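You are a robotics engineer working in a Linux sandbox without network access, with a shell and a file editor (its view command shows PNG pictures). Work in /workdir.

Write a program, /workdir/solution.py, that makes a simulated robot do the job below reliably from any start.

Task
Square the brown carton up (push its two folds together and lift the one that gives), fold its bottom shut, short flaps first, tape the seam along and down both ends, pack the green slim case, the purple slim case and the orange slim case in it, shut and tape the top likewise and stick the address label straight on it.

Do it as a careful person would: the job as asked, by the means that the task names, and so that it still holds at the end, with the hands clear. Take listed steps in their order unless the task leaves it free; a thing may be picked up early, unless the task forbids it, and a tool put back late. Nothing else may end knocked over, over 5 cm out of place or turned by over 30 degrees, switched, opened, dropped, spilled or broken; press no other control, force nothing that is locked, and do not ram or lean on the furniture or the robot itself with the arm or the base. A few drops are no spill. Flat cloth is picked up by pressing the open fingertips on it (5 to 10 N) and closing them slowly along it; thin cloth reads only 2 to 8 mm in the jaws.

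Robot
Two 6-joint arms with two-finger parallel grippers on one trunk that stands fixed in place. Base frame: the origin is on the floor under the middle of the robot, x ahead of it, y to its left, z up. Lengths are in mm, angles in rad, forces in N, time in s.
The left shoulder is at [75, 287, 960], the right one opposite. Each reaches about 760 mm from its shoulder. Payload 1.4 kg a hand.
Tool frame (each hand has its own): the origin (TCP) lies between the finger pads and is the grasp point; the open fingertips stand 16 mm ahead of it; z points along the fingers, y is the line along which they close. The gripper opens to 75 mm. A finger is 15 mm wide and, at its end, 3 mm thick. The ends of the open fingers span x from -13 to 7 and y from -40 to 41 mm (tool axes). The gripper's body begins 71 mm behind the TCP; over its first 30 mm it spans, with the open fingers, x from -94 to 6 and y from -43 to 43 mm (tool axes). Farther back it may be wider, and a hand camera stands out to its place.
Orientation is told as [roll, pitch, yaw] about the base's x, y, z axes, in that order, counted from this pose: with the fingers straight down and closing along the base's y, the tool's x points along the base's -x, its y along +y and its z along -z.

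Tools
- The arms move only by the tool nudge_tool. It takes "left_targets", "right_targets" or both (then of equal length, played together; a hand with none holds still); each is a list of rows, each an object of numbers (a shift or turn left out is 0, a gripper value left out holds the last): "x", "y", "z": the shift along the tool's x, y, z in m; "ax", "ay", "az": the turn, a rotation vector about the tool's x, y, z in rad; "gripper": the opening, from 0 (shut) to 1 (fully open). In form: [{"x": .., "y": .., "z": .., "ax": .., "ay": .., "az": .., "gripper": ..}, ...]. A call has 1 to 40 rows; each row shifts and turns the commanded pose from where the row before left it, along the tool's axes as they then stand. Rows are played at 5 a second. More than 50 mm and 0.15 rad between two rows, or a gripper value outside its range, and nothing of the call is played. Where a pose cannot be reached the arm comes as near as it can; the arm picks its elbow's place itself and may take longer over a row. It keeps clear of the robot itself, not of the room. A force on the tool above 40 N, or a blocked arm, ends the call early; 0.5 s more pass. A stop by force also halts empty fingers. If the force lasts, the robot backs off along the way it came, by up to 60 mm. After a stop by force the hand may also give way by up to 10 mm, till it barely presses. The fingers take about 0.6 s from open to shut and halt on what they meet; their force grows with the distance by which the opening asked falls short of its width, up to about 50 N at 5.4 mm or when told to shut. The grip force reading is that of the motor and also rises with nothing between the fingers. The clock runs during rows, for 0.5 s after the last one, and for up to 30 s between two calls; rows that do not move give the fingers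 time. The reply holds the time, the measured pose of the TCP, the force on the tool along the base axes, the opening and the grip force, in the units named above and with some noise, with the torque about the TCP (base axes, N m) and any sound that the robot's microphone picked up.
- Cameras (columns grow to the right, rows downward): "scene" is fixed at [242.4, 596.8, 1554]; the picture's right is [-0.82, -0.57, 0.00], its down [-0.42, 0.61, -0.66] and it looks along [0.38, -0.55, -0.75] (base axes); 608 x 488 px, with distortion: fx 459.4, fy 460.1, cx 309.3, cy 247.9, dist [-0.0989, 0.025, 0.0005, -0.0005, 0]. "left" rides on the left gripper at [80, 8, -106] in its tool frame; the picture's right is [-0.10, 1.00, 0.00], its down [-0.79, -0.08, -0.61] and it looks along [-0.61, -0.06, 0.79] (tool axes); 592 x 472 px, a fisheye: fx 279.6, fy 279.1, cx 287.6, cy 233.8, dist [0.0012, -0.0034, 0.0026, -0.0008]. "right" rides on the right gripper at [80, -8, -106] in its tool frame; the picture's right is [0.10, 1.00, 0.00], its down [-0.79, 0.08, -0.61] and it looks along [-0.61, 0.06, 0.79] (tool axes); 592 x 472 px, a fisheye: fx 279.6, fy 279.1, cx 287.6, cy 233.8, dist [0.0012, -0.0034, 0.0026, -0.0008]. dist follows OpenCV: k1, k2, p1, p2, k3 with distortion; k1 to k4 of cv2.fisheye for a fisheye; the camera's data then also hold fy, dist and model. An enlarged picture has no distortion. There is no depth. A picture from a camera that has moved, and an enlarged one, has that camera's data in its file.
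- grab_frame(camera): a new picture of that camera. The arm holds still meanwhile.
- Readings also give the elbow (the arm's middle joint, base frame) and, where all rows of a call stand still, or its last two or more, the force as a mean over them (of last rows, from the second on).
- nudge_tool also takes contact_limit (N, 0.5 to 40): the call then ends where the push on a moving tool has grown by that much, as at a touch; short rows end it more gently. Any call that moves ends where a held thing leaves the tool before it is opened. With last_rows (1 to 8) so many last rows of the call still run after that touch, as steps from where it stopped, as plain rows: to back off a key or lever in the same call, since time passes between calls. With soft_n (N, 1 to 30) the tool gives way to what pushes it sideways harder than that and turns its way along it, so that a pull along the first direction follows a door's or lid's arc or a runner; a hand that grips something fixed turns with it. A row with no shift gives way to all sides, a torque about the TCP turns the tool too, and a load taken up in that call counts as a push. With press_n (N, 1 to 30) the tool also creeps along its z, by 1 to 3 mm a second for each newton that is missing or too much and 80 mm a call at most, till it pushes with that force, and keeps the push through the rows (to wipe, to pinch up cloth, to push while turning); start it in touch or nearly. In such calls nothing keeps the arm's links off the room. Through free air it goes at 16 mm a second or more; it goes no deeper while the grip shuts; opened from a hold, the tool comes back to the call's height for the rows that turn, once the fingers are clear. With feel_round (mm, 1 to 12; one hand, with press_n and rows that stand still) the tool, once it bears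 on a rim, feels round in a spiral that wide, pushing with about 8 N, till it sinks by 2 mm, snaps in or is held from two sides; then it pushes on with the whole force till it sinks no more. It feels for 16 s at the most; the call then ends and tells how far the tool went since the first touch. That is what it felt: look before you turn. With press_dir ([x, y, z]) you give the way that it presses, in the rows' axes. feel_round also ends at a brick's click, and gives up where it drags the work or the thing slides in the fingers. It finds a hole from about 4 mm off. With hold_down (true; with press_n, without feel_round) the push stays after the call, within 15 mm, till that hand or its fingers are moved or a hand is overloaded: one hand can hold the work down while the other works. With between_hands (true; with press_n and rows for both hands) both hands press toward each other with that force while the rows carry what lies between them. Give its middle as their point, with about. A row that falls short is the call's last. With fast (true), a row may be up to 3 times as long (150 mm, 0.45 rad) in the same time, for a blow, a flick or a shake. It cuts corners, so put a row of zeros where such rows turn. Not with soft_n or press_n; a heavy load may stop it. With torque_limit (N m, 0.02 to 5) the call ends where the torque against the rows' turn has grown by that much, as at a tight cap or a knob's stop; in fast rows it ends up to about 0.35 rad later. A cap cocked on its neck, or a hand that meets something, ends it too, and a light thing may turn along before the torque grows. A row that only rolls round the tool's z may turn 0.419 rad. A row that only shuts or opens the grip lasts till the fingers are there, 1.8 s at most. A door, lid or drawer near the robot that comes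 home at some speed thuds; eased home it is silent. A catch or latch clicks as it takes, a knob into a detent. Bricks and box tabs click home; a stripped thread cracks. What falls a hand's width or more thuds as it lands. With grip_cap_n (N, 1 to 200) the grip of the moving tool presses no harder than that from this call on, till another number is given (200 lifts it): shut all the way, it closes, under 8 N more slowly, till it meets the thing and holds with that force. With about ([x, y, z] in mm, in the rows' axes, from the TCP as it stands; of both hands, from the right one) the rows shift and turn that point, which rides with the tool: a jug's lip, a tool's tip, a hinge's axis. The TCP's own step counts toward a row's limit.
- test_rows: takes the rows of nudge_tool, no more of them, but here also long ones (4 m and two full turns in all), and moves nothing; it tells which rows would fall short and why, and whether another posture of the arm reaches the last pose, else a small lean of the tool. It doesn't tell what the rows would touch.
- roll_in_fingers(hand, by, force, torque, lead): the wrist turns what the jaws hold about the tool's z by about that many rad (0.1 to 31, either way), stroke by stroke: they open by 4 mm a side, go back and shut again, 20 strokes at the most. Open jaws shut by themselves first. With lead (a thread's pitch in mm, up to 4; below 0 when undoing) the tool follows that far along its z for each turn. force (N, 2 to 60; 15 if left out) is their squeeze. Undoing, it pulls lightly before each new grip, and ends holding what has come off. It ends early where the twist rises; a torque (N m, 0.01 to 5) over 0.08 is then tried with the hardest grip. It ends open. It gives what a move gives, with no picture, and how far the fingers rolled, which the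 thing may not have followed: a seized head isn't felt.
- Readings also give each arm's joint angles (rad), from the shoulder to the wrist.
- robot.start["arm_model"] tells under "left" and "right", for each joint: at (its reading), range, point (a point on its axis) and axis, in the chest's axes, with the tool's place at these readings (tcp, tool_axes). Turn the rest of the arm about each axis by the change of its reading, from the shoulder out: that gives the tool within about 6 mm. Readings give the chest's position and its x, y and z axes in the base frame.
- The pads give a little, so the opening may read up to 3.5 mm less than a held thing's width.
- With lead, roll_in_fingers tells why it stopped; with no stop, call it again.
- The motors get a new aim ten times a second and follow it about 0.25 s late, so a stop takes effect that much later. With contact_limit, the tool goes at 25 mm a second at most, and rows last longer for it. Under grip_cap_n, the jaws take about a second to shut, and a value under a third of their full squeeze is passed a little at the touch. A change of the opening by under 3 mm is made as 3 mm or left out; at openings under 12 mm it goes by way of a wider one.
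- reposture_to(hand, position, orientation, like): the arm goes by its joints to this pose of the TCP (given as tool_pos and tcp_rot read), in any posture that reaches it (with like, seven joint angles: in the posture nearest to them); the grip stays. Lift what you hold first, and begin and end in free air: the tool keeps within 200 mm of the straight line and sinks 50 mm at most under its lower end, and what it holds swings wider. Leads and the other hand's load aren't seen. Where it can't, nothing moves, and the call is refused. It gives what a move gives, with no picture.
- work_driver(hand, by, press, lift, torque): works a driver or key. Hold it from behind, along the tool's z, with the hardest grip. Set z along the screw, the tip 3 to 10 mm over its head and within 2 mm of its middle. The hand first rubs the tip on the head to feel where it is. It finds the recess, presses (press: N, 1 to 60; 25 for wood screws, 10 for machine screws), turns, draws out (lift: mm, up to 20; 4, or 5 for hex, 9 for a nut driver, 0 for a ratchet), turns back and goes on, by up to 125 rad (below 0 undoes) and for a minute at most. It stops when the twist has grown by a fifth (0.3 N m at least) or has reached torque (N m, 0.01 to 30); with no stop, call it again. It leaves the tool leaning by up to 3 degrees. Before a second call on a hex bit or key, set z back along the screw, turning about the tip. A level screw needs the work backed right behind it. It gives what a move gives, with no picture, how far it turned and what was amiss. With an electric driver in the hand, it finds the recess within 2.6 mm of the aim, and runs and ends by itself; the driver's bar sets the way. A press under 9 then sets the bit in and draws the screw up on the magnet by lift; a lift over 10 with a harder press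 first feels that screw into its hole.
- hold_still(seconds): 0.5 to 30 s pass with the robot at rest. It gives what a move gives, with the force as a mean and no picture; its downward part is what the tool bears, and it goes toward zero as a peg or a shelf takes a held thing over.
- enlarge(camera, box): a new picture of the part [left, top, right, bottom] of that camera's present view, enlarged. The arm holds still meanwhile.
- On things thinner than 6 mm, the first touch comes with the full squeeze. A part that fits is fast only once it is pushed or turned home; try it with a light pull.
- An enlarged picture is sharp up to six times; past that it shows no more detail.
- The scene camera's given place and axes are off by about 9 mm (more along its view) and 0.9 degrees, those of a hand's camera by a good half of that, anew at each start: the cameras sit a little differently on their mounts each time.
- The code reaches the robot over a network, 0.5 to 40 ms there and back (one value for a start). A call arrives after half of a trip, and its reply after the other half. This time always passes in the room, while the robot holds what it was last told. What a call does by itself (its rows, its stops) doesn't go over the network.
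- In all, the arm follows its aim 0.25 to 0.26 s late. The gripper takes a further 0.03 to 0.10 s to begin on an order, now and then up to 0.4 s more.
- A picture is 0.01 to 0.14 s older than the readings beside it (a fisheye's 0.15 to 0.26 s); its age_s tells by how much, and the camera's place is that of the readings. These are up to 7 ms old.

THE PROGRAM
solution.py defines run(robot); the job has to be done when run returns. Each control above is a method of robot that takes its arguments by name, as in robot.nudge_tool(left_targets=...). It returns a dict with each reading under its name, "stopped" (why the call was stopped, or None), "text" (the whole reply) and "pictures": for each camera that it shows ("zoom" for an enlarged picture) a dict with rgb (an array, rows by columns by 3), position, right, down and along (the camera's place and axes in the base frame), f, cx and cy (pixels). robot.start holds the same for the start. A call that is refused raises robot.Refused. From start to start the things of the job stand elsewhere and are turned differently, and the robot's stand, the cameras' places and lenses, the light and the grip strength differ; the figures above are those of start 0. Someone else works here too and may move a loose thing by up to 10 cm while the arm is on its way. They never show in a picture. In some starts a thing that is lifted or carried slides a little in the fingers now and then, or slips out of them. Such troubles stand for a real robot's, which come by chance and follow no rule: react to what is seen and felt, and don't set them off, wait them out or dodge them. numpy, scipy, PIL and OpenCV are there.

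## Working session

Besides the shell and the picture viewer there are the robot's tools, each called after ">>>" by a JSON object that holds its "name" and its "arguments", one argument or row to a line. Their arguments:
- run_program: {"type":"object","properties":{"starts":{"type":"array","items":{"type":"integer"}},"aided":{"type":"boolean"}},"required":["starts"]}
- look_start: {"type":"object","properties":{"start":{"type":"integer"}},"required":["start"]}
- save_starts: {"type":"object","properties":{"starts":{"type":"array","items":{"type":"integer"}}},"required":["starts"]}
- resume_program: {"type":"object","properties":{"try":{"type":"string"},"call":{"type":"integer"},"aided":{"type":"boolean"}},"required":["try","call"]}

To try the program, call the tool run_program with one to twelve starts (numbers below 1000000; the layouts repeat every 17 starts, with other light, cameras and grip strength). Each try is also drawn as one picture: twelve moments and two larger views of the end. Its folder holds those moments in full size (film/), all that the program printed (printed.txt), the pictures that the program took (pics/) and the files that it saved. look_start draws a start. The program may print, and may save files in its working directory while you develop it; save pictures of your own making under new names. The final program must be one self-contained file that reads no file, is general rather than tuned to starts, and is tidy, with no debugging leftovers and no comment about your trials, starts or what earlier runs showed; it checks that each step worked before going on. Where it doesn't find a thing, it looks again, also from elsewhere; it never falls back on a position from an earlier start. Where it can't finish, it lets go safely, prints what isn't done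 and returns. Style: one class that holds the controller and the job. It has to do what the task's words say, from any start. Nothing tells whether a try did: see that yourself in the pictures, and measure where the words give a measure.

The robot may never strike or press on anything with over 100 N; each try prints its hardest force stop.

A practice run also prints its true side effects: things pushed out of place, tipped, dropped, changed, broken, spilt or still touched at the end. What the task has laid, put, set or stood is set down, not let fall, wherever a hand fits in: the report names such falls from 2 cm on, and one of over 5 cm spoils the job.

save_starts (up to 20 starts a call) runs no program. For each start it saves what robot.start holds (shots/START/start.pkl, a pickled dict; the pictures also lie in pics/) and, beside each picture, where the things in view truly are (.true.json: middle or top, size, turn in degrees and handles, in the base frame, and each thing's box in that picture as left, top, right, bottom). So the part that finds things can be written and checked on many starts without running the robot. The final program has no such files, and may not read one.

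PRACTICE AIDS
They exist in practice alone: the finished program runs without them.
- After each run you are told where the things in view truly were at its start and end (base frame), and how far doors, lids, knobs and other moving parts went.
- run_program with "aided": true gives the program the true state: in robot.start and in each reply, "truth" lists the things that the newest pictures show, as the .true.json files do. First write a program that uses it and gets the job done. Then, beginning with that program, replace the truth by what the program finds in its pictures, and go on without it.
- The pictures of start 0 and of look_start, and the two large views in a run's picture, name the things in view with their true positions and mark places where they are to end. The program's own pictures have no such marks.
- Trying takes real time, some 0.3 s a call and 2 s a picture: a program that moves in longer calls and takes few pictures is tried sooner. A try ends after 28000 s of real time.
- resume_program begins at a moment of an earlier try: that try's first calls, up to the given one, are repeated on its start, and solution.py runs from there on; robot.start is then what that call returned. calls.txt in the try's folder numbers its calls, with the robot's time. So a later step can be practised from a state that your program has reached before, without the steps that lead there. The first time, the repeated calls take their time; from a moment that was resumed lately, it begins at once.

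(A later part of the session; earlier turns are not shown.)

```bash
cd /workdir; cat src/5_find.py src/6_open.py src/7_close.py
```

```text
    # ---- Finding things ----

    def looks(self, cameras=CAMERAS):
        return [self.look(camera) for camera in cameras]

    def looks_from(self, degrees, free=HANDS):
        self.retreat(*free)
        self.move(**{hand: self.posture(hand, degrees, None) for hand in free}, by_joints=True, rest=2)
        return self.looks()

    def spot(self, name, shots, near=None):
        """Place and heading of a thing on the table, or None if these pictures do not show it."""
        kind, shape, size, height, radius = THINGS[name]
        shots = [dict(shot, screens=shot['screens'] + self.screens) for shot in shots]
        centre, reach = (vec(500, 100, 0), 560) if near is None else (vec(*near[:2], 0), radius + 110)
        guess = sweep(shots, kind, size, centre + UP * (self.table + height), reach) - (0, 0, height, 0)
        flips = (0,) if shape is not gun_shape else (0, 180) if near is None else (180 * (cos(guess[3] - near[3]) < 0),)
        fits = [fit(shots, kind, shape, guess + (0, 0, 0, flip), (6, 6, 2, 3), radius) for flip in flips]
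        place, quality = max(fits, key=lambda found: found[1])
        apart = name not in CASES or leftover(shots, kind, shape(*place), radius) < .3
        return place if quality > .5 and apart and abs(place[2] - self.table) < 25 else None

    def find(self, name, shots=None, free=HANDS):
        """Where a thing lies now; the free hands look from elsewhere if it does not show."""
        place = self.spot(name, shots or self.looks(), self.places.get(name))
        for degrees in LOOKOUTS:
            if place is None:
                place = self.spot(name, self.looks_from(degrees, free))
        self.require(place is not None, f'the {name} was not found')
        self.places[name] = place
        return place

    def retreat(self, *hands, height=300):
        """Lifts these hands straight up till they pass over all that stands on the table."""
        for hand in hands:
            self.aim_here(hand)
        low = {hand: self.table + height - self.point(hand)[2] for hand in hands}
        if any(rise > 0 for rise in low.values()):
            self.move(**{hand: shifted(self.aim[hand], UP * rise) for hand, rise in low.items() if rise > 0})

    def come_to(self, find, hover):
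        """Takes the hands to hover(place) and looks again, till the thing is still where they went."""
        place = find()
        for _ in range(4):
            self.move(**hover(place), by_joints=True, rest=2)
            earlier, place = place, find()
            if length(place[:2] - earlier[:2]) < 15:
                return place
        raise RuntimeError('a thing kept moving')

    def match(self, shape, guesses, steps, shots):
        """The values of the carton's shape near one of the guesses, or None if the pictures show no such shape."""
        fits = [fit(shots, 'card', shape, guess, steps, 290) for guess in guesses]
        fits = [(values, quality, leftover(shots, 'card', shape(*values), 290)) for values, quality in fits]
        values, quality, left = max(fits, key=lambda found: found[1] - 2 * found[2])
        if quality < .85 - .05 * len(self.packed) or left > .06:
            return None
        self.screens = shape(*values)
        return values

    def follow(self, shape, guesses, steps, cameras=CAMERAS):
        """Matches the carton's shape; if both hands are free, they look from elsewhere where it does not show."""
        values = self.match(shape, guesses, steps, self.looks(cameras))
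        for degrees in LOOKOUTS[:2]:
            if values is None and cameras == CAMERAS:
                values = self.match(shape, guesses, steps, self.looks_from(degrees))
        self.require(values is not None, 'the carton is not as it should be')
        return values

    # ---- Squaring the carton and standing it up ----

    def take_stock(self):
        """Finds all things, and chooses where between them the carton is worked on."""
        shots = self.looks()
        for name in THINGS:
            self.find(name, shots)
        self.table = self.places['flat carton'][2]
        self.gun_home = self.places['tape gun']
        outlines = {name: np.vstack(THINGS[name][1](*self.places[name])) for name in THINGS}
        right = np.vstack([outlines[name] for name in CASES]
                          + [lying(block((-57, 86), (-60, 60), (0,)), *self.places['address label'])])
        x = np.clip(min(points[:, 0].min() for points in outlines.values()) + 100, 385, 440)
        y = np.clip((right[:, 1] + 157 - .7 * abs(right[:, 0] - x + 32)).max(), 65, 110)
        self.work = vec(x, y, 23 + .09 * (x - 385))
        self.room = right[right[:, 0] < 570, 1].max(initial=-130), outlines['tape gun'][:, 1].min() - 10
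        self.packing = vec(max(x - 25, 385), np.clip(self.room[0] + 112, 15, 50), 0)

    @staticmethod
    def tilted(hand, across, tilt, pitch):
        """Fingers down and closing along `across`, the wrist leaned to the hand's own side and back."""
        ahead = cross(across, UP)
        return turn(across, -pitch) @ leaned(-ahead, across * SIDE[hand] * tilt)

    def drag_flat(self):
        """Slides the flat carton by two fingertips to where there is room at both of its folds."""
        right, left = self.room
        goal = vec(max(self.work[0], 440), min(right + 275, (right + left) / 2 + 10), self.table, 0)

        def tips(place, height=0., force=ZERO):
            middle, ahead, across = axes_of(place)
            middle[2] = self.table + 10 + height
            return {hand: self.roomiest(hand, [Aim(middle + across * offset - ahead * 35, self.tilted(hand, across, 20, pitch),
                                                   force=force, grip=0) for pitch in range(18, -20, -3)])
                    for hand, offset in (('left', 160), ('right', -60))}

        for within in (14, 18, 22, 26):
            place = self.find('flat carton')
            if length(place[:2] - goal[:2]) < within and abs(place[3]) < .3 * within:
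                return
            place = self.come_to(lambda: self.find('flat carton'), lambda found: tips(found, 70))
            self.together(tips(place, 8))
            self.touch(tips(place), -UP, 6)
            starts = {hand: self.point(hand) - aim.p for hand, aim in tips(place).items()}
            path = [tips(place + share * (goal - place), force=-6 * UP) for share in (.33, .67, 1)]
            pull = {hand: path[-1][hand].p - aim.p for hand, aim in tips(place).items()}
            self.together(*({hand: shifted(aim, starts[hand], force=aim.force + 2.5 * pull[hand] / (length(pull[hand]) + 10))
                             for hand, aim in stage.items()} for stage in path), step=10)
            self.lift_off(*HANDS)
            self.places['flat carton'] = goal
            self.park(*HANDS)
        raise RuntimeError('the flat carton could not be slid into place')

    def lift_off(self, *hands, by=60 * UP):
        """Eases these hands' push where they are and lifts them."""
        eased = {hand: Aim(self.point(hand), self.aim[hand].R, self.aim[hand].at) for hand in hands}
        self.move(**{hand: [aim, shifted(aim, 12 * UP), shifted(aim, by)] for hand, aim in eased.items()}, step=15)

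    def square(self):
        """Pushes the two folds together, lifts the right one as it gives, and bends the creases past square."""
        gap = 19
        jig = vec(-1, gap / 2 + 2.2, 16)
        rest = (gap + 4.4) * sin(23)

        def at_folds(place, wide, height=0., squeeze=0., down=0.):
            middle, _, across = axes_of(place)
            middle[2] = self.table + height
            return {'left': Aim(middle + across * (196 + wide) + UP, self.tilted('left', across, 22, 0), TIP,
                                -across * squeeze - UP * down, 0),
                    'right': Aim(middle - across * (196 + wide) + UP * rest, self.tilted('right', across, 23, 0), jig,
                                 across * squeeze - UP * down, gap)}

        def grasped(place):
            """The place between the fingertips, which is nearer than the carton's where things crowd the hands."""
            places = [place - np.r_[back * axes_of(place)[1], 0] for back in (0, 12, 24, 36)]
            return max(places, key=lambda at: min(14, *(self.clearance(hand, aim, 'address label', 'tape gun')
                                                        for hand, aim in at_folds(at, 12).items())))

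        place = self.come_to(lambda: grasped(self.find('flat carton')), lambda found: at_folds(found, 12, 70))
        across = axes_of(place)[2]
        self.together(at_folds(place, 12, 10))
        self.settle(*HANDS, within=2.5)
        self.touch(at_folds(place, 12), -UP, 3)
        floor = {hand: self.point(hand)[2] - aim.p[2] for hand, aim in at_folds(place, 0).items()}
        self.together({hand: shifted(aim, UP * floor[hand]) for hand, aim in at_folds(place, -2, 0, 4, 3).items()}, step=5)
        self.table += np.mean(list(floor.values()))
        left, right = self.point('left'), self.point('right')
        self.require(abs((left - right) @ across - 392) < 12, 'the fingertips missed the folds')
        for squeeze in (9, 16):
            self.move(**{hand: shifted(self.aim[hand], p=p, force=-SIDE[hand] * squeeze * across - 4 * UP)
                         for hand, p in zip(HANDS, (left, right))})
            self.require((self.point('left') - self.point('right')) @ across > 355, 'a fingertip slipped off its fold')
        crease = (left + right) / 2 - 25 * across
        crease[2] = right[2] - 6
        slide = np.clip(self.room[0] + 155, 75, 110) + 85 - crease[1]

        def opened(angle, rocked, squeeze, left_tilt, right_tilt, slid):
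            """The folds of the carton opened by `angle` and rocked to the right about its lower crease."""
            origin = crease + across * slide * slid
            a = origin + 217 * (across * cos(rocked) + UP * sin(rocked))
            c = origin + 168 * (UP * sin(angle - rocked) - across * cos(angle - rocked))
            c[2] = max(c[2], right[2])
            force = unit(c - a) * squeeze
            pitches = range(0, 50, 5) if angle > 20 else (0,)
            return {'left': self.roomiest('left', [Aim(a, self.tilted('left', across, left_tilt, pitch), TIP,
                                                       force - UP * (1 if rocked else 3)) for pitch in pitches]),
                    'right': self.roomiest('right', [Aim(c, self.tilted('right', across, right_tilt, pitch), jig,
                                                         -force - UP * (rocked > 0)) for pitch in pitches])}

        self.together(opened(8, 0, 16, 22, 23, 0), opened(15, 0, 15, 22, 28, 0), opened(25, 0, 12, 22, 35, 0), step=7)
        self.require(self.point('right')[2] > right[2] + 25 and min(length(self.push(hand)) for hand in HANDS) > 5,
                     'the fold did not rise')
        self.together(*(opened(*stage) for stage in ((40, 8, 8, 30, 42, .1), (60, 24, 6, 45, 50, .3), (90, 38, 4.5, 55, 55, .6),
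                                                     (110, 45, 4, 60, 58, .8), (128, 50, 4, 62, 60, 1))), step=10)
        self.call('hold_still', seconds=22)
        self.together(*(opened(*stage, 1) for stage in ((125, 64, 3, 58, 55), (121, 78, 3, 54, 50), (113, 92, 2, 49, 43),
                                                        (103, 101, 1, 45, 38))), step=7)
        left, right = (self.aim[hand]._replace(force=ZERO) for hand in HANDS)
        self.move([shifted(left, 25 * (across + UP)), shifted(left, 130 * across + 30 * UP, R=self.tilted('left', across, 45, 25))],
                  [shifted(right, 5 * UP - 15 * across), shifted(right, 90 * UP - 50 * across)], step=12)
        self.park(*HANDS)
        self.places['tube'] = vec(*(crease + across * (slide - 85) + (self.places['flat carton'] - place)[:3])[:2],
                                  self.table, place[3], 0, 0, 0, 0)
        self.require(abs(self.find_tube()[5]) < 14, 'the carton did not stay square')

    def find_tube(self):
        self.places['tube'] = self.follow(tube_shape, [self.places['tube']], TUBE_STEPS)
        return self.places['tube']

    def lies_open(self, lower):
        """Whether the carton lies on a short wall, with its far flaps at this angle."""
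        x, y, _, angle = self.places.get('carton', self.places['tube'])[:4]
        guesses = [vec(x + ahead, y, self.table, angle, lower, 0, 0, 0) for ahead in (0, 80)]
        place = self.match(tube_shape, guesses, TUBE_STEPS, self.looks())
        if place is not None:
            self.places['tube'] = place
        return place is not None

    def stand_up(self):
        """Takes the lying carton by the long flaps that face the robot and raises them in two strokes."""
        lower = self.places['tube'][4]
        middle = 52.3 if lower else 136.5

        def start(place):
            foot, ahead, across = axes_of(place)
            return vec(*(foot - 127 * ahead + 168 * sin(place[5]) * across)[:2], place[3])

        def ends(x, y, angle, raised, pitch, up=0., back=0., wide=0., grip=None):
            """Both hands at the long flaps' ends, the carton being raised from lying (0) to standing (90)."""
            end, ahead, across = axes_of((x, y, self.table + up + (middle + 126) * sin(raised) + 168 * cos(raised), angle))
            end -= back * (ahead * cos(raised) - UP * sin(raised))
            return {hand: Aim(end + SIDE[hand] * across * (86 + wide - 76 * sin(bent) * (1 - raised / 90)),
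                              turn(UP, 6 * (hand == 'right')) @ leaned(-ahead, (pitch - 90) * ahead), ZERO, grip=grip)
                    for hand, bent in zip(HANDS, self.places['tube'][6:])}

        first = start(self.come_to(self.find_tube, lambda found: ends(*start(found), 0, 62, 75, 32, 15, 44)))
        last = vec(self.work[0] + 45, max(self.work[1], 60), 6)
        half = vec(first[0] + 27, first[1], first[2] / 2)
        self.together(ends(*first, 0, 31, back=31))
        self.settle(*HANDS, within=2.5)
        self.together(ends(*first, 0, 31), step=12)
        self.grip_flaps(*HANDS)
        self.together(*(ends(*(first + share * (half - first)), 37 * share, 31 + 35 * share, up)
                        for share, up in ((.33, 5), (.67, 8), (1, 0))), step=15)
        for hand in HANDS:
            self.grip([hand], 16)
            self.go(hand, ends(*half, 37, 8)[hand])
            self.grip_flaps(hand)
        self.together(*(ends(*(half + share * (last - half)), 37 + 53 * share, 8 + 51 * share, up)
                        for share, up in ((.33, 10), (.67, 12), (1, 12), (1, -2))), step=15)
        self.grip(HANDS, 40)
        self.together(ends(*last, 90, 48, back=50))
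        self.park(*HANDS)
        self.places['carton'] = vec(last[0] - 55, last[1] - 6, self.table + middle, last[2], lower, 0, 0, 0, 0)

    def set_up(self):
        if 'tube' not in self.places:
            self.drag_flat()
            self.square()
        if 'carton' not in self.places or self.lies_open(0):
            self.stand_up()
        self.find_carton()

    def grip_flaps(self, *hands):
        self.grip(hands, 0, 20)
        self.require(all(self.opening(hand) > 1 for hand in hands), 'a hand missed its flap')

    def bring(self, to, within=14):
        """Moves the standing carton to this place and heading."""
        for _ in range(4):
            place = self.find_carton()
            if length(place[:2] - to[:2]) < within and abs(place[3] - to[2]) < .3 * within:
                return
            (self.carry if max(place[7:]) < 25 else self.shove)(to)
            self.park(*HANDS)
            self.places['carton'][[0, 1, 3]] = to
        raise RuntimeError('the carton could not be set in its place')

    def carry(self, to):
        """Carries the carton by its upright long flaps, and bends them out a little so that the short ones pass."""

        def ends(place, up=0., grip=None):
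            middle, u, v = axes_of(place)
            tops = {hand: middle - 15 * u + SIDE[hand] * v * (86 - 74 * sin(bent)) + UP * (50.5 + 74 * cos(bent) + up)
                    for hand, bent in zip(HANDS, place[7:])}
            return {hand: Aim(top, leaned(-u, -35 * u + 3 * SIDE[hand] * v), ZERO, grip=grip) for hand, top in tops.items()}

        place = self.come_to(self.find_carton, lambda found: ends(found, 65, 44))
        goal = np.r_[to[:2], place[2], to[2], place[4:]]
        self.together(ends(place, 35), ends(place), step=12)
        self.grip_flaps(*HANDS)
        self.together(ends(place, 10), *(ends(place + share * (goal - place), 10) for share in (.33, .67, 1)), step=12)
        self.settle(*HANDS, within=3)
        self.together(ends(goal, -1), step=6)
        self.grip(HANDS, 40)
        upright, v = np.r_[goal[:7], 0, 0], axes_of(goal)[2]
        self.together({hand: shifted(aim, 35 * SIDE[hand] * v, force=2.5 * SIDE[hand] * v) for hand, aim in ends(upright).items()},
                      step=10, rest=3)
        self.together(ends(upright), ends(upright, 60), step=15)

    def pinched(self, place, along, height, wide=0., force=0.):
        """Both closed fingertips on the long walls of the carton at this place and heading."""
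        spot, u, v = axes_of((*place[:2], self.table + height, place[2]))
        return {hand: Aim(spot + along * u + (90 + wide) * SIDE[hand] * v,
                          self.tilted(hand, v, 43, pitch) @ turn(UP, -SIDE[hand] * 10), TIP, -force * SIDE[hand] * v, 0)
                for hand, pitch in zip(HANDS, (5, 35))}

    def shove(self, to):
        """Slides the carton between two fingertips; its folded flaps keep it square."""
        height = self.places['carton'][2] - self.table + 20
        first = self.come_to(lambda: self.find_carton()[[0, 1, 3]], lambda found: self.pinched(found, 0, height + 90, 55))
        self.together(self.pinched(first, 0, height, 30), self.pinched(first, 0, height, 10))
        self.settle(*HANDS, within=2.5)
        self.together(*(self.pinched(first + share * (to - first), 0, height, 0, 3.5) for share in (0, .33, .67, 1)), step=6, swing=2)
        self.together(self.pinched(to, 0, height), self.pinched(to, 0, height + 8, 35), self.pinched(to, 0, height + 100, 60), step=15)

    # ---- Folding the flaps shut ----

    def box(self):
        return axes_of(self.places['carton'])

    def find_carton(self, *flaps, cameras=CAMERAS):
        """Follows the standing carton, whose upper flaps are as before, or else at one of these sets of angles."""
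        guesses = [np.r_[self.places['carton'][:5], angles] for angles in flaps or [self.places['carton'][5:]]]
        self.places['carton'] = self.follow(standing_shape, guesses, STANDING_STEPS, cameras)
        return self.places['carton']

    @staticmethod
    def skid(way, rise, swing=0., roll=0.):
        """Tool axes with which the fingers' sloping edge climbs from their tips toward `way` by `rise`."""
        edge = unit(way * cos(rise) + UP * sin(rise) + cross(UP, way) * np.tan(np.radians(swing)))
        side = unit(cross(UP, edge))
        return turn(edge, roll) @ np.column_stack([edge, side, cross(edge, side)]) @ np.array([SKID, Y, cross(SKID, Y)])

    def on_flap(self, flap, angle, lift=None, twist=None):
        """The fingers' sloping edge presses on the edge of a flap folded by `angle`, or hovers over it by `lift`."""
        middle, u, v = self.box()
        inward, away, high = {'far': (-u, 108, 47), 'near': (u, 108, 47), 'left': (-v, 86, 50.5), 'right': (v, 86, 50.5)}[flap]
        angles, *columns = np.transpose(FOLDS[flap])
        offset, rise, swing, roll, reach, force = (np.interp(angle, angles, column) for column in columns)
        side, face = cross(UP, inward), UP * sin(angle) - inward * cos(angle)
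        hinge = middle - inward * away + UP * high + side * offset
        R = self.skid(-v if flap == 'right' else inward, rise, swing + (self.twists[flap] if twist is None else twist), roll)
        tip = 86 * (UP * cos(angle) + inward * sin(angle)) + 2 * face - reach * R @ SKID
        tip -= side * (tip @ side) / 2
        if flap != 'right':
            tip += face * max(0, 2 - tip @ face)
        return Aim(hinge + tip + UP * (lift or 0), R, HEEL, -UP * force * (lift is None), 0)

    def fold(self, hand, flap, end, start=0):
        """Comes down on a flap's edge and folds it to this angle."""
        self.twists[flap] = max((0, -4, 4, -8, 8, -12, -16), key=lambda twist: min(
            .15, *(self.slack(hand, self.on_flap(flap, angle, twist=twist)) for angle, *_ in FOLDS[flap])))
        self.go(hand, self.on_flap(flap, start, 40), by_joints=True)
        self.go(hand, self.on_flap(flap, start, 8))
        self.settle(hand, within=3)
        self.go(hand, self.on_flap(flap, start, 0), self.on_flap(flap, start), step=8)
        self.fold_on(hand, flap, start, end)

    def fold_on(self, hand, flap, start, end):
        """Follows the flap's arc stage by stage, and presses harder wherever the flap stays behind."""
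        extra = 0.
        for angle in np.linspace(start, end, (end - start) // 12 + 2):
            aim = self.on_flap(flap, angle)
            for _ in range(4):
                self.go(hand, shifted(aim, force=aim.force - extra * UP), step=8)
                behind = self.point(hand)[2] - aim.p[2]
                extra = np.clip(extra + .25 * (behind - 5), 0, 8)
                if behind < 10:
                    break
            self.require(behind < 16, f'the {flap} flap did not fold')

    def fold_short_flaps(self):
        """Folds both short flaps, and the right long one over them to keep them down."""
        left, right = self.find_carton()[7:]
        self.fold('left', 'far', 110)
        self.call('hold_still', seconds=10)
        middle, u, v = self.box()
        self.go('left', *(self.on_flap('far', angle, 8) for angle in (95, 80, 60)),
                Aim(middle + 175 * UP + 40 * (v - u), leaned(v, 25 * v - 20 * u)))
        self.find_carton((62, 0, left, right))
        self.fold('left', 'near', 105)
        self.find_carton((105, 125, left, right), cameras=('scene', 'right'))
        self.fold('right', 'right', 44)
        middle, u, v = self.box()
        self.go('left', shifted(self.on_flap('near', 105, 0), 125 * UP + 42 * v), step=12)
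        self.park('left')
        self.fold_on('right', 'right', 44, 88)
        self.go('right', self.on_flap('right', 60, 15), self.on_flap('right', 30, 30))
        self.find_carton((86, 88, left, 45))

    def fold_last_flap(self):
        """Folds the left long flap, which takes the right one along; the right hand stays on the seam."""
        bent = int(min(self.places['carton'][7], 88))
        self.fold('right', 'left', 90, bent if bent > 15 else 0)
        self.find_carton((90, 90, 90, 85), cameras=('scene', 'left'))

    def hold_seam(self):
        """Draws the right hand back till it only just spans the seam, while the left one pins the flap that it leaves."""
        middle, u, v = self.box()
        pin = Aim(middle - 60 * u + 28 * v + 52.5 * UP, leaned(u + v, 35 * v - 30 * u))
        self.go('left', shifted(pin, 60 * UP + 70 * v - 20 * u), by_joints=True)
        self.touch({'left': shifted(pin, 12 * UP)}, -UP, 10)
        seat = shifted(self.aim['right'], p=self.point('right'), force=-3 * UP)
        goal = middle + 12 * u + 20 * v + UP * (seat.p[2] - middle[2])
        self.go('right', seat, shifted(seat, p=goal, force=2.5 * unit(goal - seat.p) - 3 * UP), step=8)
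        self.go('right', shifted(seat, p=np.r_[self.point('right')[:2], goal[2]], force=-11 * UP))
        self.lift_off('left', by=50 * UP + 90 * v - 30 * u)
        self.park('left')
        self.find_carton((90, 90, 90, 85), cameras=('scene', 'left'))
```

```bash
cd /workdir; cat src/8_tape.py src/92_job.py
```

```text
    # ---- Taping ----

    @staticmethod
    def on_handle(place, along, height=0., grip=None, head_first=True):
        """The left hand on the lying gun's handle, with its camera or its back toward the gun's head."""
        origin, ahead, _ = axes_of(place)
        return Aim(origin + along * ahead + UP * (25 + height), leaned(ahead if head_first else -ahead), ZERO, grip=grip)

    def take_gun(self, along, head_first):
        """Grips the lying gun's handle and tells where the gun lay."""

        def find():
            return np.r_[self.find('tape gun', free=('left',))[:2], self.table, self.places['tape gun'][3]]

        place = self.come_to(find, lambda found: {'left': self.on_handle(found, along, 110, 60, head_first)})
        self.go('left', self.on_handle(place, along, 35, 60, head_first))
        self.settle('left', within=2)
        self.go('left', self.on_handle(place, along, 0, 60, head_first), step=12)
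        self.settle('left', within=2)
        self.require(self.has_arrived('left'), 'the hand did not get down round the handle of the tape gun')
        self.grip(['left'], 0)
        self.require(17 < self.opening('left') < 27, 'the hand missed the handle of the tape gun')
        return place

    def slide_gun(self, goal):
        """Slides the gun on the table to another place and heading."""
        for _ in range(3):
            place = self.find('tape gun')
            if length(place[:2] - goal[:2]) < 25 and abs(place[3] - goal[3]) < 10:
                return
            goal = np.r_[goal[:2], self.table, goal[3]]
            along = max((20, 0, -20, -40), key=lambda along: min(
                .1, *(self.slack('left', self.on_handle(end, along, 35, head_first=False)) for end in (place, goal))))
            place = self.take_gun(along, False)
            self.go('left', *(self.on_handle(place + share * (goal - place), along, 2, head_first=False) for share in (.33, .67, 1)),
                    step=12, swing=4)
            self.settle('left', within=4)
            self.let_gun_go(goal)
        raise RuntimeError('the tape gun could not be slid into place')

    def let_gun_go(self, place):
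        self.places['tape gun'], self.held['left'] = place, None
        self.aim_here('left')
        self.grip(['left'], 60)
        self.go('left', shifted(self.aim['left'], 110 * UP))
        self.park('left')

    def gun_rest(self):
        """Where the gun lies between uses, turned so that the left hand can take it head first."""
        return vec(self.work[0] + 10, 335, self.table, 100)

    def turn_gun(self):
        self.slide_gun(self.gun_rest())

    def fetch_gun(self):
        place = self.take_gun(46, True)
        self.held['left'], self.roller_at, self.aside = 'tape gun', ROLLER, 0.
        self.go('left', self.on_handle(place, 46, 130), step=15)

    def lay_gun_down(self):
        place = self.gun_rest()
        self.go('left', self.on_handle(place, 46, 170), by_joints=True)
        self.go('left', self.on_handle(place, 46, 25), step=15)
        self.held['left'] = None
        self.go('left', self.on_handle(place, 46, 0), step=6)
        self.let_gun_go(place)

    def check_gun(self):
        """Sees by its hub how the gun sits in the fingers, and so where its roller is."""
        shot = dict(self.look('left'), screens=[])
        p, R = forward('left', self.joints('left'))
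        slid, quality = fit([shot], 'red', lambda *slid: [(HUB + slid) @ R.T + p], ZERO, (4, 2, 4), 70)
        self.require(quality > .8 and (abs(slid) < (25, 10, 15)).all(), 'the tape gun slipped in the fingers')
        aim, self.roller_at = self.aim['left'], ROLLER + slid * (1, 0, .7)
        self.aim['left'] = shifted(aim, aim.R @ (self.roller_at - aim.at), at=self.roller_at)

    def roller(self, along, high, lean=0., aside=0.):
        """The gun's roller at this place over the seam, its handle leaning ahead by `lean`, which draws it to the left."""
        middle, u, v = self.box()
        x = -UP * cos(lean) - u * sin(lean)
        return Aim(middle + along * u + (self.aside + aside + 1 - lean / 10) * v + UP * (52.5 + high),
                   np.column_stack([x, cross(-v, x), -v]), self.roller_at)

    def roll(self, aim, normal, force):
        """Rolls on to the aim, pressing on the face with this outward normal, while the right hand holds against it.

        Tells whether tape was heard to unroll.
        """
        here, drag, heard = self.point('left'), self.push('left'), len(self.sounds)
        self.require(abs((here - aim.p) @ normal) < 32, 'the roller lost the carton')
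        drag = .9 * (drag - normal * (drag @ normal))
        self.aim['left'] = shifted(self.aim['left'], normal * ((here - self.aim['left'].p) @ normal))
        self.move(shifted(aim, normal * ((here - aim.p) @ normal), force=drag * min(1, 4 / length(drag)) - force * normal),
                  self.braced(.8 * force * normal), step=8, swing=3.5)
        return self.unrolled(heard)

    def unrolled(self, since):
        return any('rip' in sound for sound in self.sounds[since:])

    def lay(self, normal, force, *stations):
        """Rolls through the stations; where the tape stays silent, goes back and tries a little to either side."""
        last = 0
        for self.aside in self.aside + vec(0, 9, -9):
            since = self.roller(*stations[last]).p
            for i in range(last, len(stations)):
                if self.roll(self.roller(*stations[i]), normal, force):
                    last, since = i, self.point('left')
                elif length(cross(self.point('left') - since, normal)) > 30:
                    break
            else:
                return
            for station in stations[i], stations[max(last - 1, 0)]:
                self.roll(self.roller(*station), normal, 1.5)
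            last = max(last - 1, 0)
        raise RuntimeError('the tape did not take')

    def braced(self, against=ZERO):
        return shifted(self.aim['right'], force=self.aim['right'].force * UP + against * (1, 1, 0))

    def on_carton(self, hand):
        """The hand's point along the seam, across it and over the top."""
        middle, u, v = self.box()
        return (self.point(hand) - middle - 52.5 * UP) @ np.column_stack([u, v, UP])

    def tape_near_end(self):
        """Sets the roller on the near end and rolls it up to the edge."""
        u = self.box()[1]
        self.go('left', self.roller(-110, 70, aside=110), by_joints=True)
        self.check_gun()
        self.go('left', self.roller(-155, 40, aside=70), self.roller(-155, -20), self.roller(-150, -53))
        self.settle('left', within=2.5)
        self.touch({'left': self.roller(-132, -53)}, u, 3, 34)
        self.lay(-u, 7, (-125, -53), (-125, -35), (-125, -16))
        self.roll(self.roller(-125, -14), -u, 1)

    def tape_seam(self):
        """Rolls along the seam; the right hand makes way once the tape holds the flaps."""
        _, u, v = self.box()
        self.move([self.roller(-125, 40), self.roller(-90, 40), self.roller(-90, 22)], self.braced(), step=10)
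        self.check_gun()
        self.settle('left', within=3)
        self.go('left', self.roller(-90, 6), step=6)
        self.roll(self.roller(-90, 12), UP, 4)
        heard = len(self.sounds)
        self.lay(UP, 9, (-90, 12), (-74, 12), (-58, 12))
        self.require(self.unrolled(heard), 'the tape did not take')
        self.lift_off('right', by=40 * UP - 130 * v + 15 * u)
        self.lay(UP, 9, *((along, 12) for along in range(-50, 31, 20)), (50, 12, 10), (65, 12, 26), (78, 12, 42), (88, 12, 52))
        self.hook()

    def hook(self):
        """Sets both fingers of the right hand over the near edge, as a stop for the carton."""

        def over_edge(height, grip):
            middle, u, _ = self.box()
            return self.roomiest('right', [Aim(middle - 113.5 * u + (52.5 + height) * UP, leaned(-u, -pitch * u),
                                               HEEL + 24 * SKID, grip=grip) for pitch in range(0, 30, 5)], .1)

        self.go('right', shifted(over_edge(60, 0), -70 * self.box()[2]), over_edge(60, 0), rest=2)
        self.places['carton'] = (self.places['carton'] + self.find_carton(SHUT, cameras=('right',))) / 2
        self.go('right', over_edge(40, 64), over_edge(15, 64), step=12)
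        self.touch({'right': over_edge(10, 64)}, -UP, 6, 34)

    def tape_far_end(self):
        """Rolls over the far edge and down that end, where leaning the gun back cuts the tape."""
        u = self.box()[1]
        self.check_gun()
        for along in range(96, 140, 5):
            if self.on_carton('left')[2] > 0:
                self.roll(self.roller(along, 12, 52), UP, 9)
        self.aside -= 8
        self.go('left', self.roller(142, -36, 52), step=6)
        self.settle('left', within=3)
        self.touch({'left': self.roller(132, -36, 52)}, -u, 3, 34)
        for self.aside in self.aside + vec(0, -10, 10):
            if any(self.roll(self.roller(125, high, 52), u, 8) for high in range(-36, -3, 4) if self.on_carton('left')[2] < -15):
                break
            self.roll(self.roller(125, -36, 52), u, 2)
        self.lay(u, 8, *((125, high, 52) for high in (-30, -40, -50, -62)))
        for lean in (45, 38, 30):
            self.roll(self.roller(125, -62, lean), u, 5)

    def leave_far_end(self):
        v = self.box()[2]
        self.move([self.roller(160, -55, 40), self.roller(175, 30, 5)], self.braced())
        self.lift_off('right', by=80 * UP - 60 * v)
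        self.park('right')
        self.go('left', self.roller(0, 70), self.roller(-80, 70, aside=110))

    def check_tape(self):
        """Looks at the seam and at both ends, and tells whether all of them are taped."""
        self.find_carton(SHUT)
        middle, u, v = self.box()
        top, shots = middle + 52.5 * UP, [self.look('scene')]
        for hand in HANDS:
            out = SIDE[hand] * (u + .5 * v)
            aim = Aim(top + SIDE[hand] * (130 * u + 100 * v) + 20 * UP, leaned(out, 10 * SIDE[hand] * v))
            self.go(hand, shifted(aim, 60 * UP), by_joints=True)
            self.go(hand, aim, rest=2)
            shots.append(self.look(hand))
            self.retreat(hand)
            self.park(hand)
        return all(len(face) > 1 and face.min() > .12 for face in tape_shown(shots, top, u, v))

    def seal(self):
        """Folds the upper flaps shut and tapes them, from whatever state they are in."""
        self.turn_gun()
        left, right = self.find_carton(OPEN, (60, 60, 0, 0), (88, 88, 47, 47), SHUT)[7:]
        if min(left, right) > 75 and self.check_tape():
            return
        if max(left, right) < 25:
            self.bring(self.work)
            self.fold_short_flaps()
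        self.bring(self.work)
        self.fold_last_flap()
        self.hold_seam()
        self.fetch_gun()
        self.tape_near_end()
        self.tape_seam()
        self.tape_far_end()
        self.leave_far_end()
        self.lay_gun_down()
        self.require(self.check_tape(), 'the tape has a gap')

    # ---- The job ----

    def let_go(self):
        """Sets down or releases what the hands hold, and takes them clear."""
        self.call('hold_still', seconds=1)
        for hand in HANDS:
            if self.opening(hand) < 12 and self.held[hand] != 'address label':
                self.held[hand] = None
        self.move(**{hand: Aim(self.point(hand), self.aim[hand].R, self.aim[hand].at,
                               grip=None if self.held[hand] else self.opening(hand) + 12) for hand in HANDS}, rest=4)
        if 'carton' in self.places and tuple(self.places['carton'][4:7]) == (90, 0, 0):
            self.leave_carton()
        if self.held['left']:
            rise = max(self.box()[0][2] + 150 - self.point('left', ROLLER)[2], 0)
            upright = self.aim['left'].R[2, 0] < -.4
            self.go('left', shifted(self.aim['left'], UP * (rise if upright else min(rise, 40))), step=15)
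            self.retreat('right')
            self.park('right')
            if upright:
                self.go('left', self.roller(-80, 80, aside=110))
            self.regain_command('left')
            self.lay_gun_down()
        self.retreat('right')
        self.retreat('left')
        self.park('left')
        if self.held['right'] in CASES:
            self.put_case_back(self.held['right'])
        elif self.held['right']:
            self.put_label_back()
        self.held['right'] = None
        self.park('right')

    def attempt(self, step, tries=4):
        """Does a step, and after each trouble lets go and begins it anew. Tells whether it got done."""
        for _ in range(tries):
            try:
                step()
                return True
            except RuntimeError as trouble:
                print(f'Trouble: {trouble}.')
            for _ in range(3):
                try:
                    self.let_go()
                    break
                except RuntimeError as trouble:
                    print(f'Trouble in letting go: {trouble}.')
        return False

    def steps(self):
        return {'calibrating the cameras': self.calibrate, 'finding the things': self.take_stock,
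                'squaring the carton up': self.set_up, 'shutting and taping the bottom': self.seal,
                'turning the carton over': self.set_upright, 'packing the cases': self.pack,
                'shutting and taping the top': self.seal, 'sticking the label on': self.label}

    def run(self):
        undone = self.steps()
        for name, step in self.steps().items():
            if not self.attempt(step):
                break
            del undone[name]
        if self.gun_home is not None and not self.attempt(lambda: self.slide_gun(self.gun_home)):
            undone['putting the tape gun back'] = None
        print('Not done: ' + ', '.join(undone) + '.' if undone else 'The carton is packed, taped and labelled.')


def run(robot):
    CartonJob(robot).run()
```

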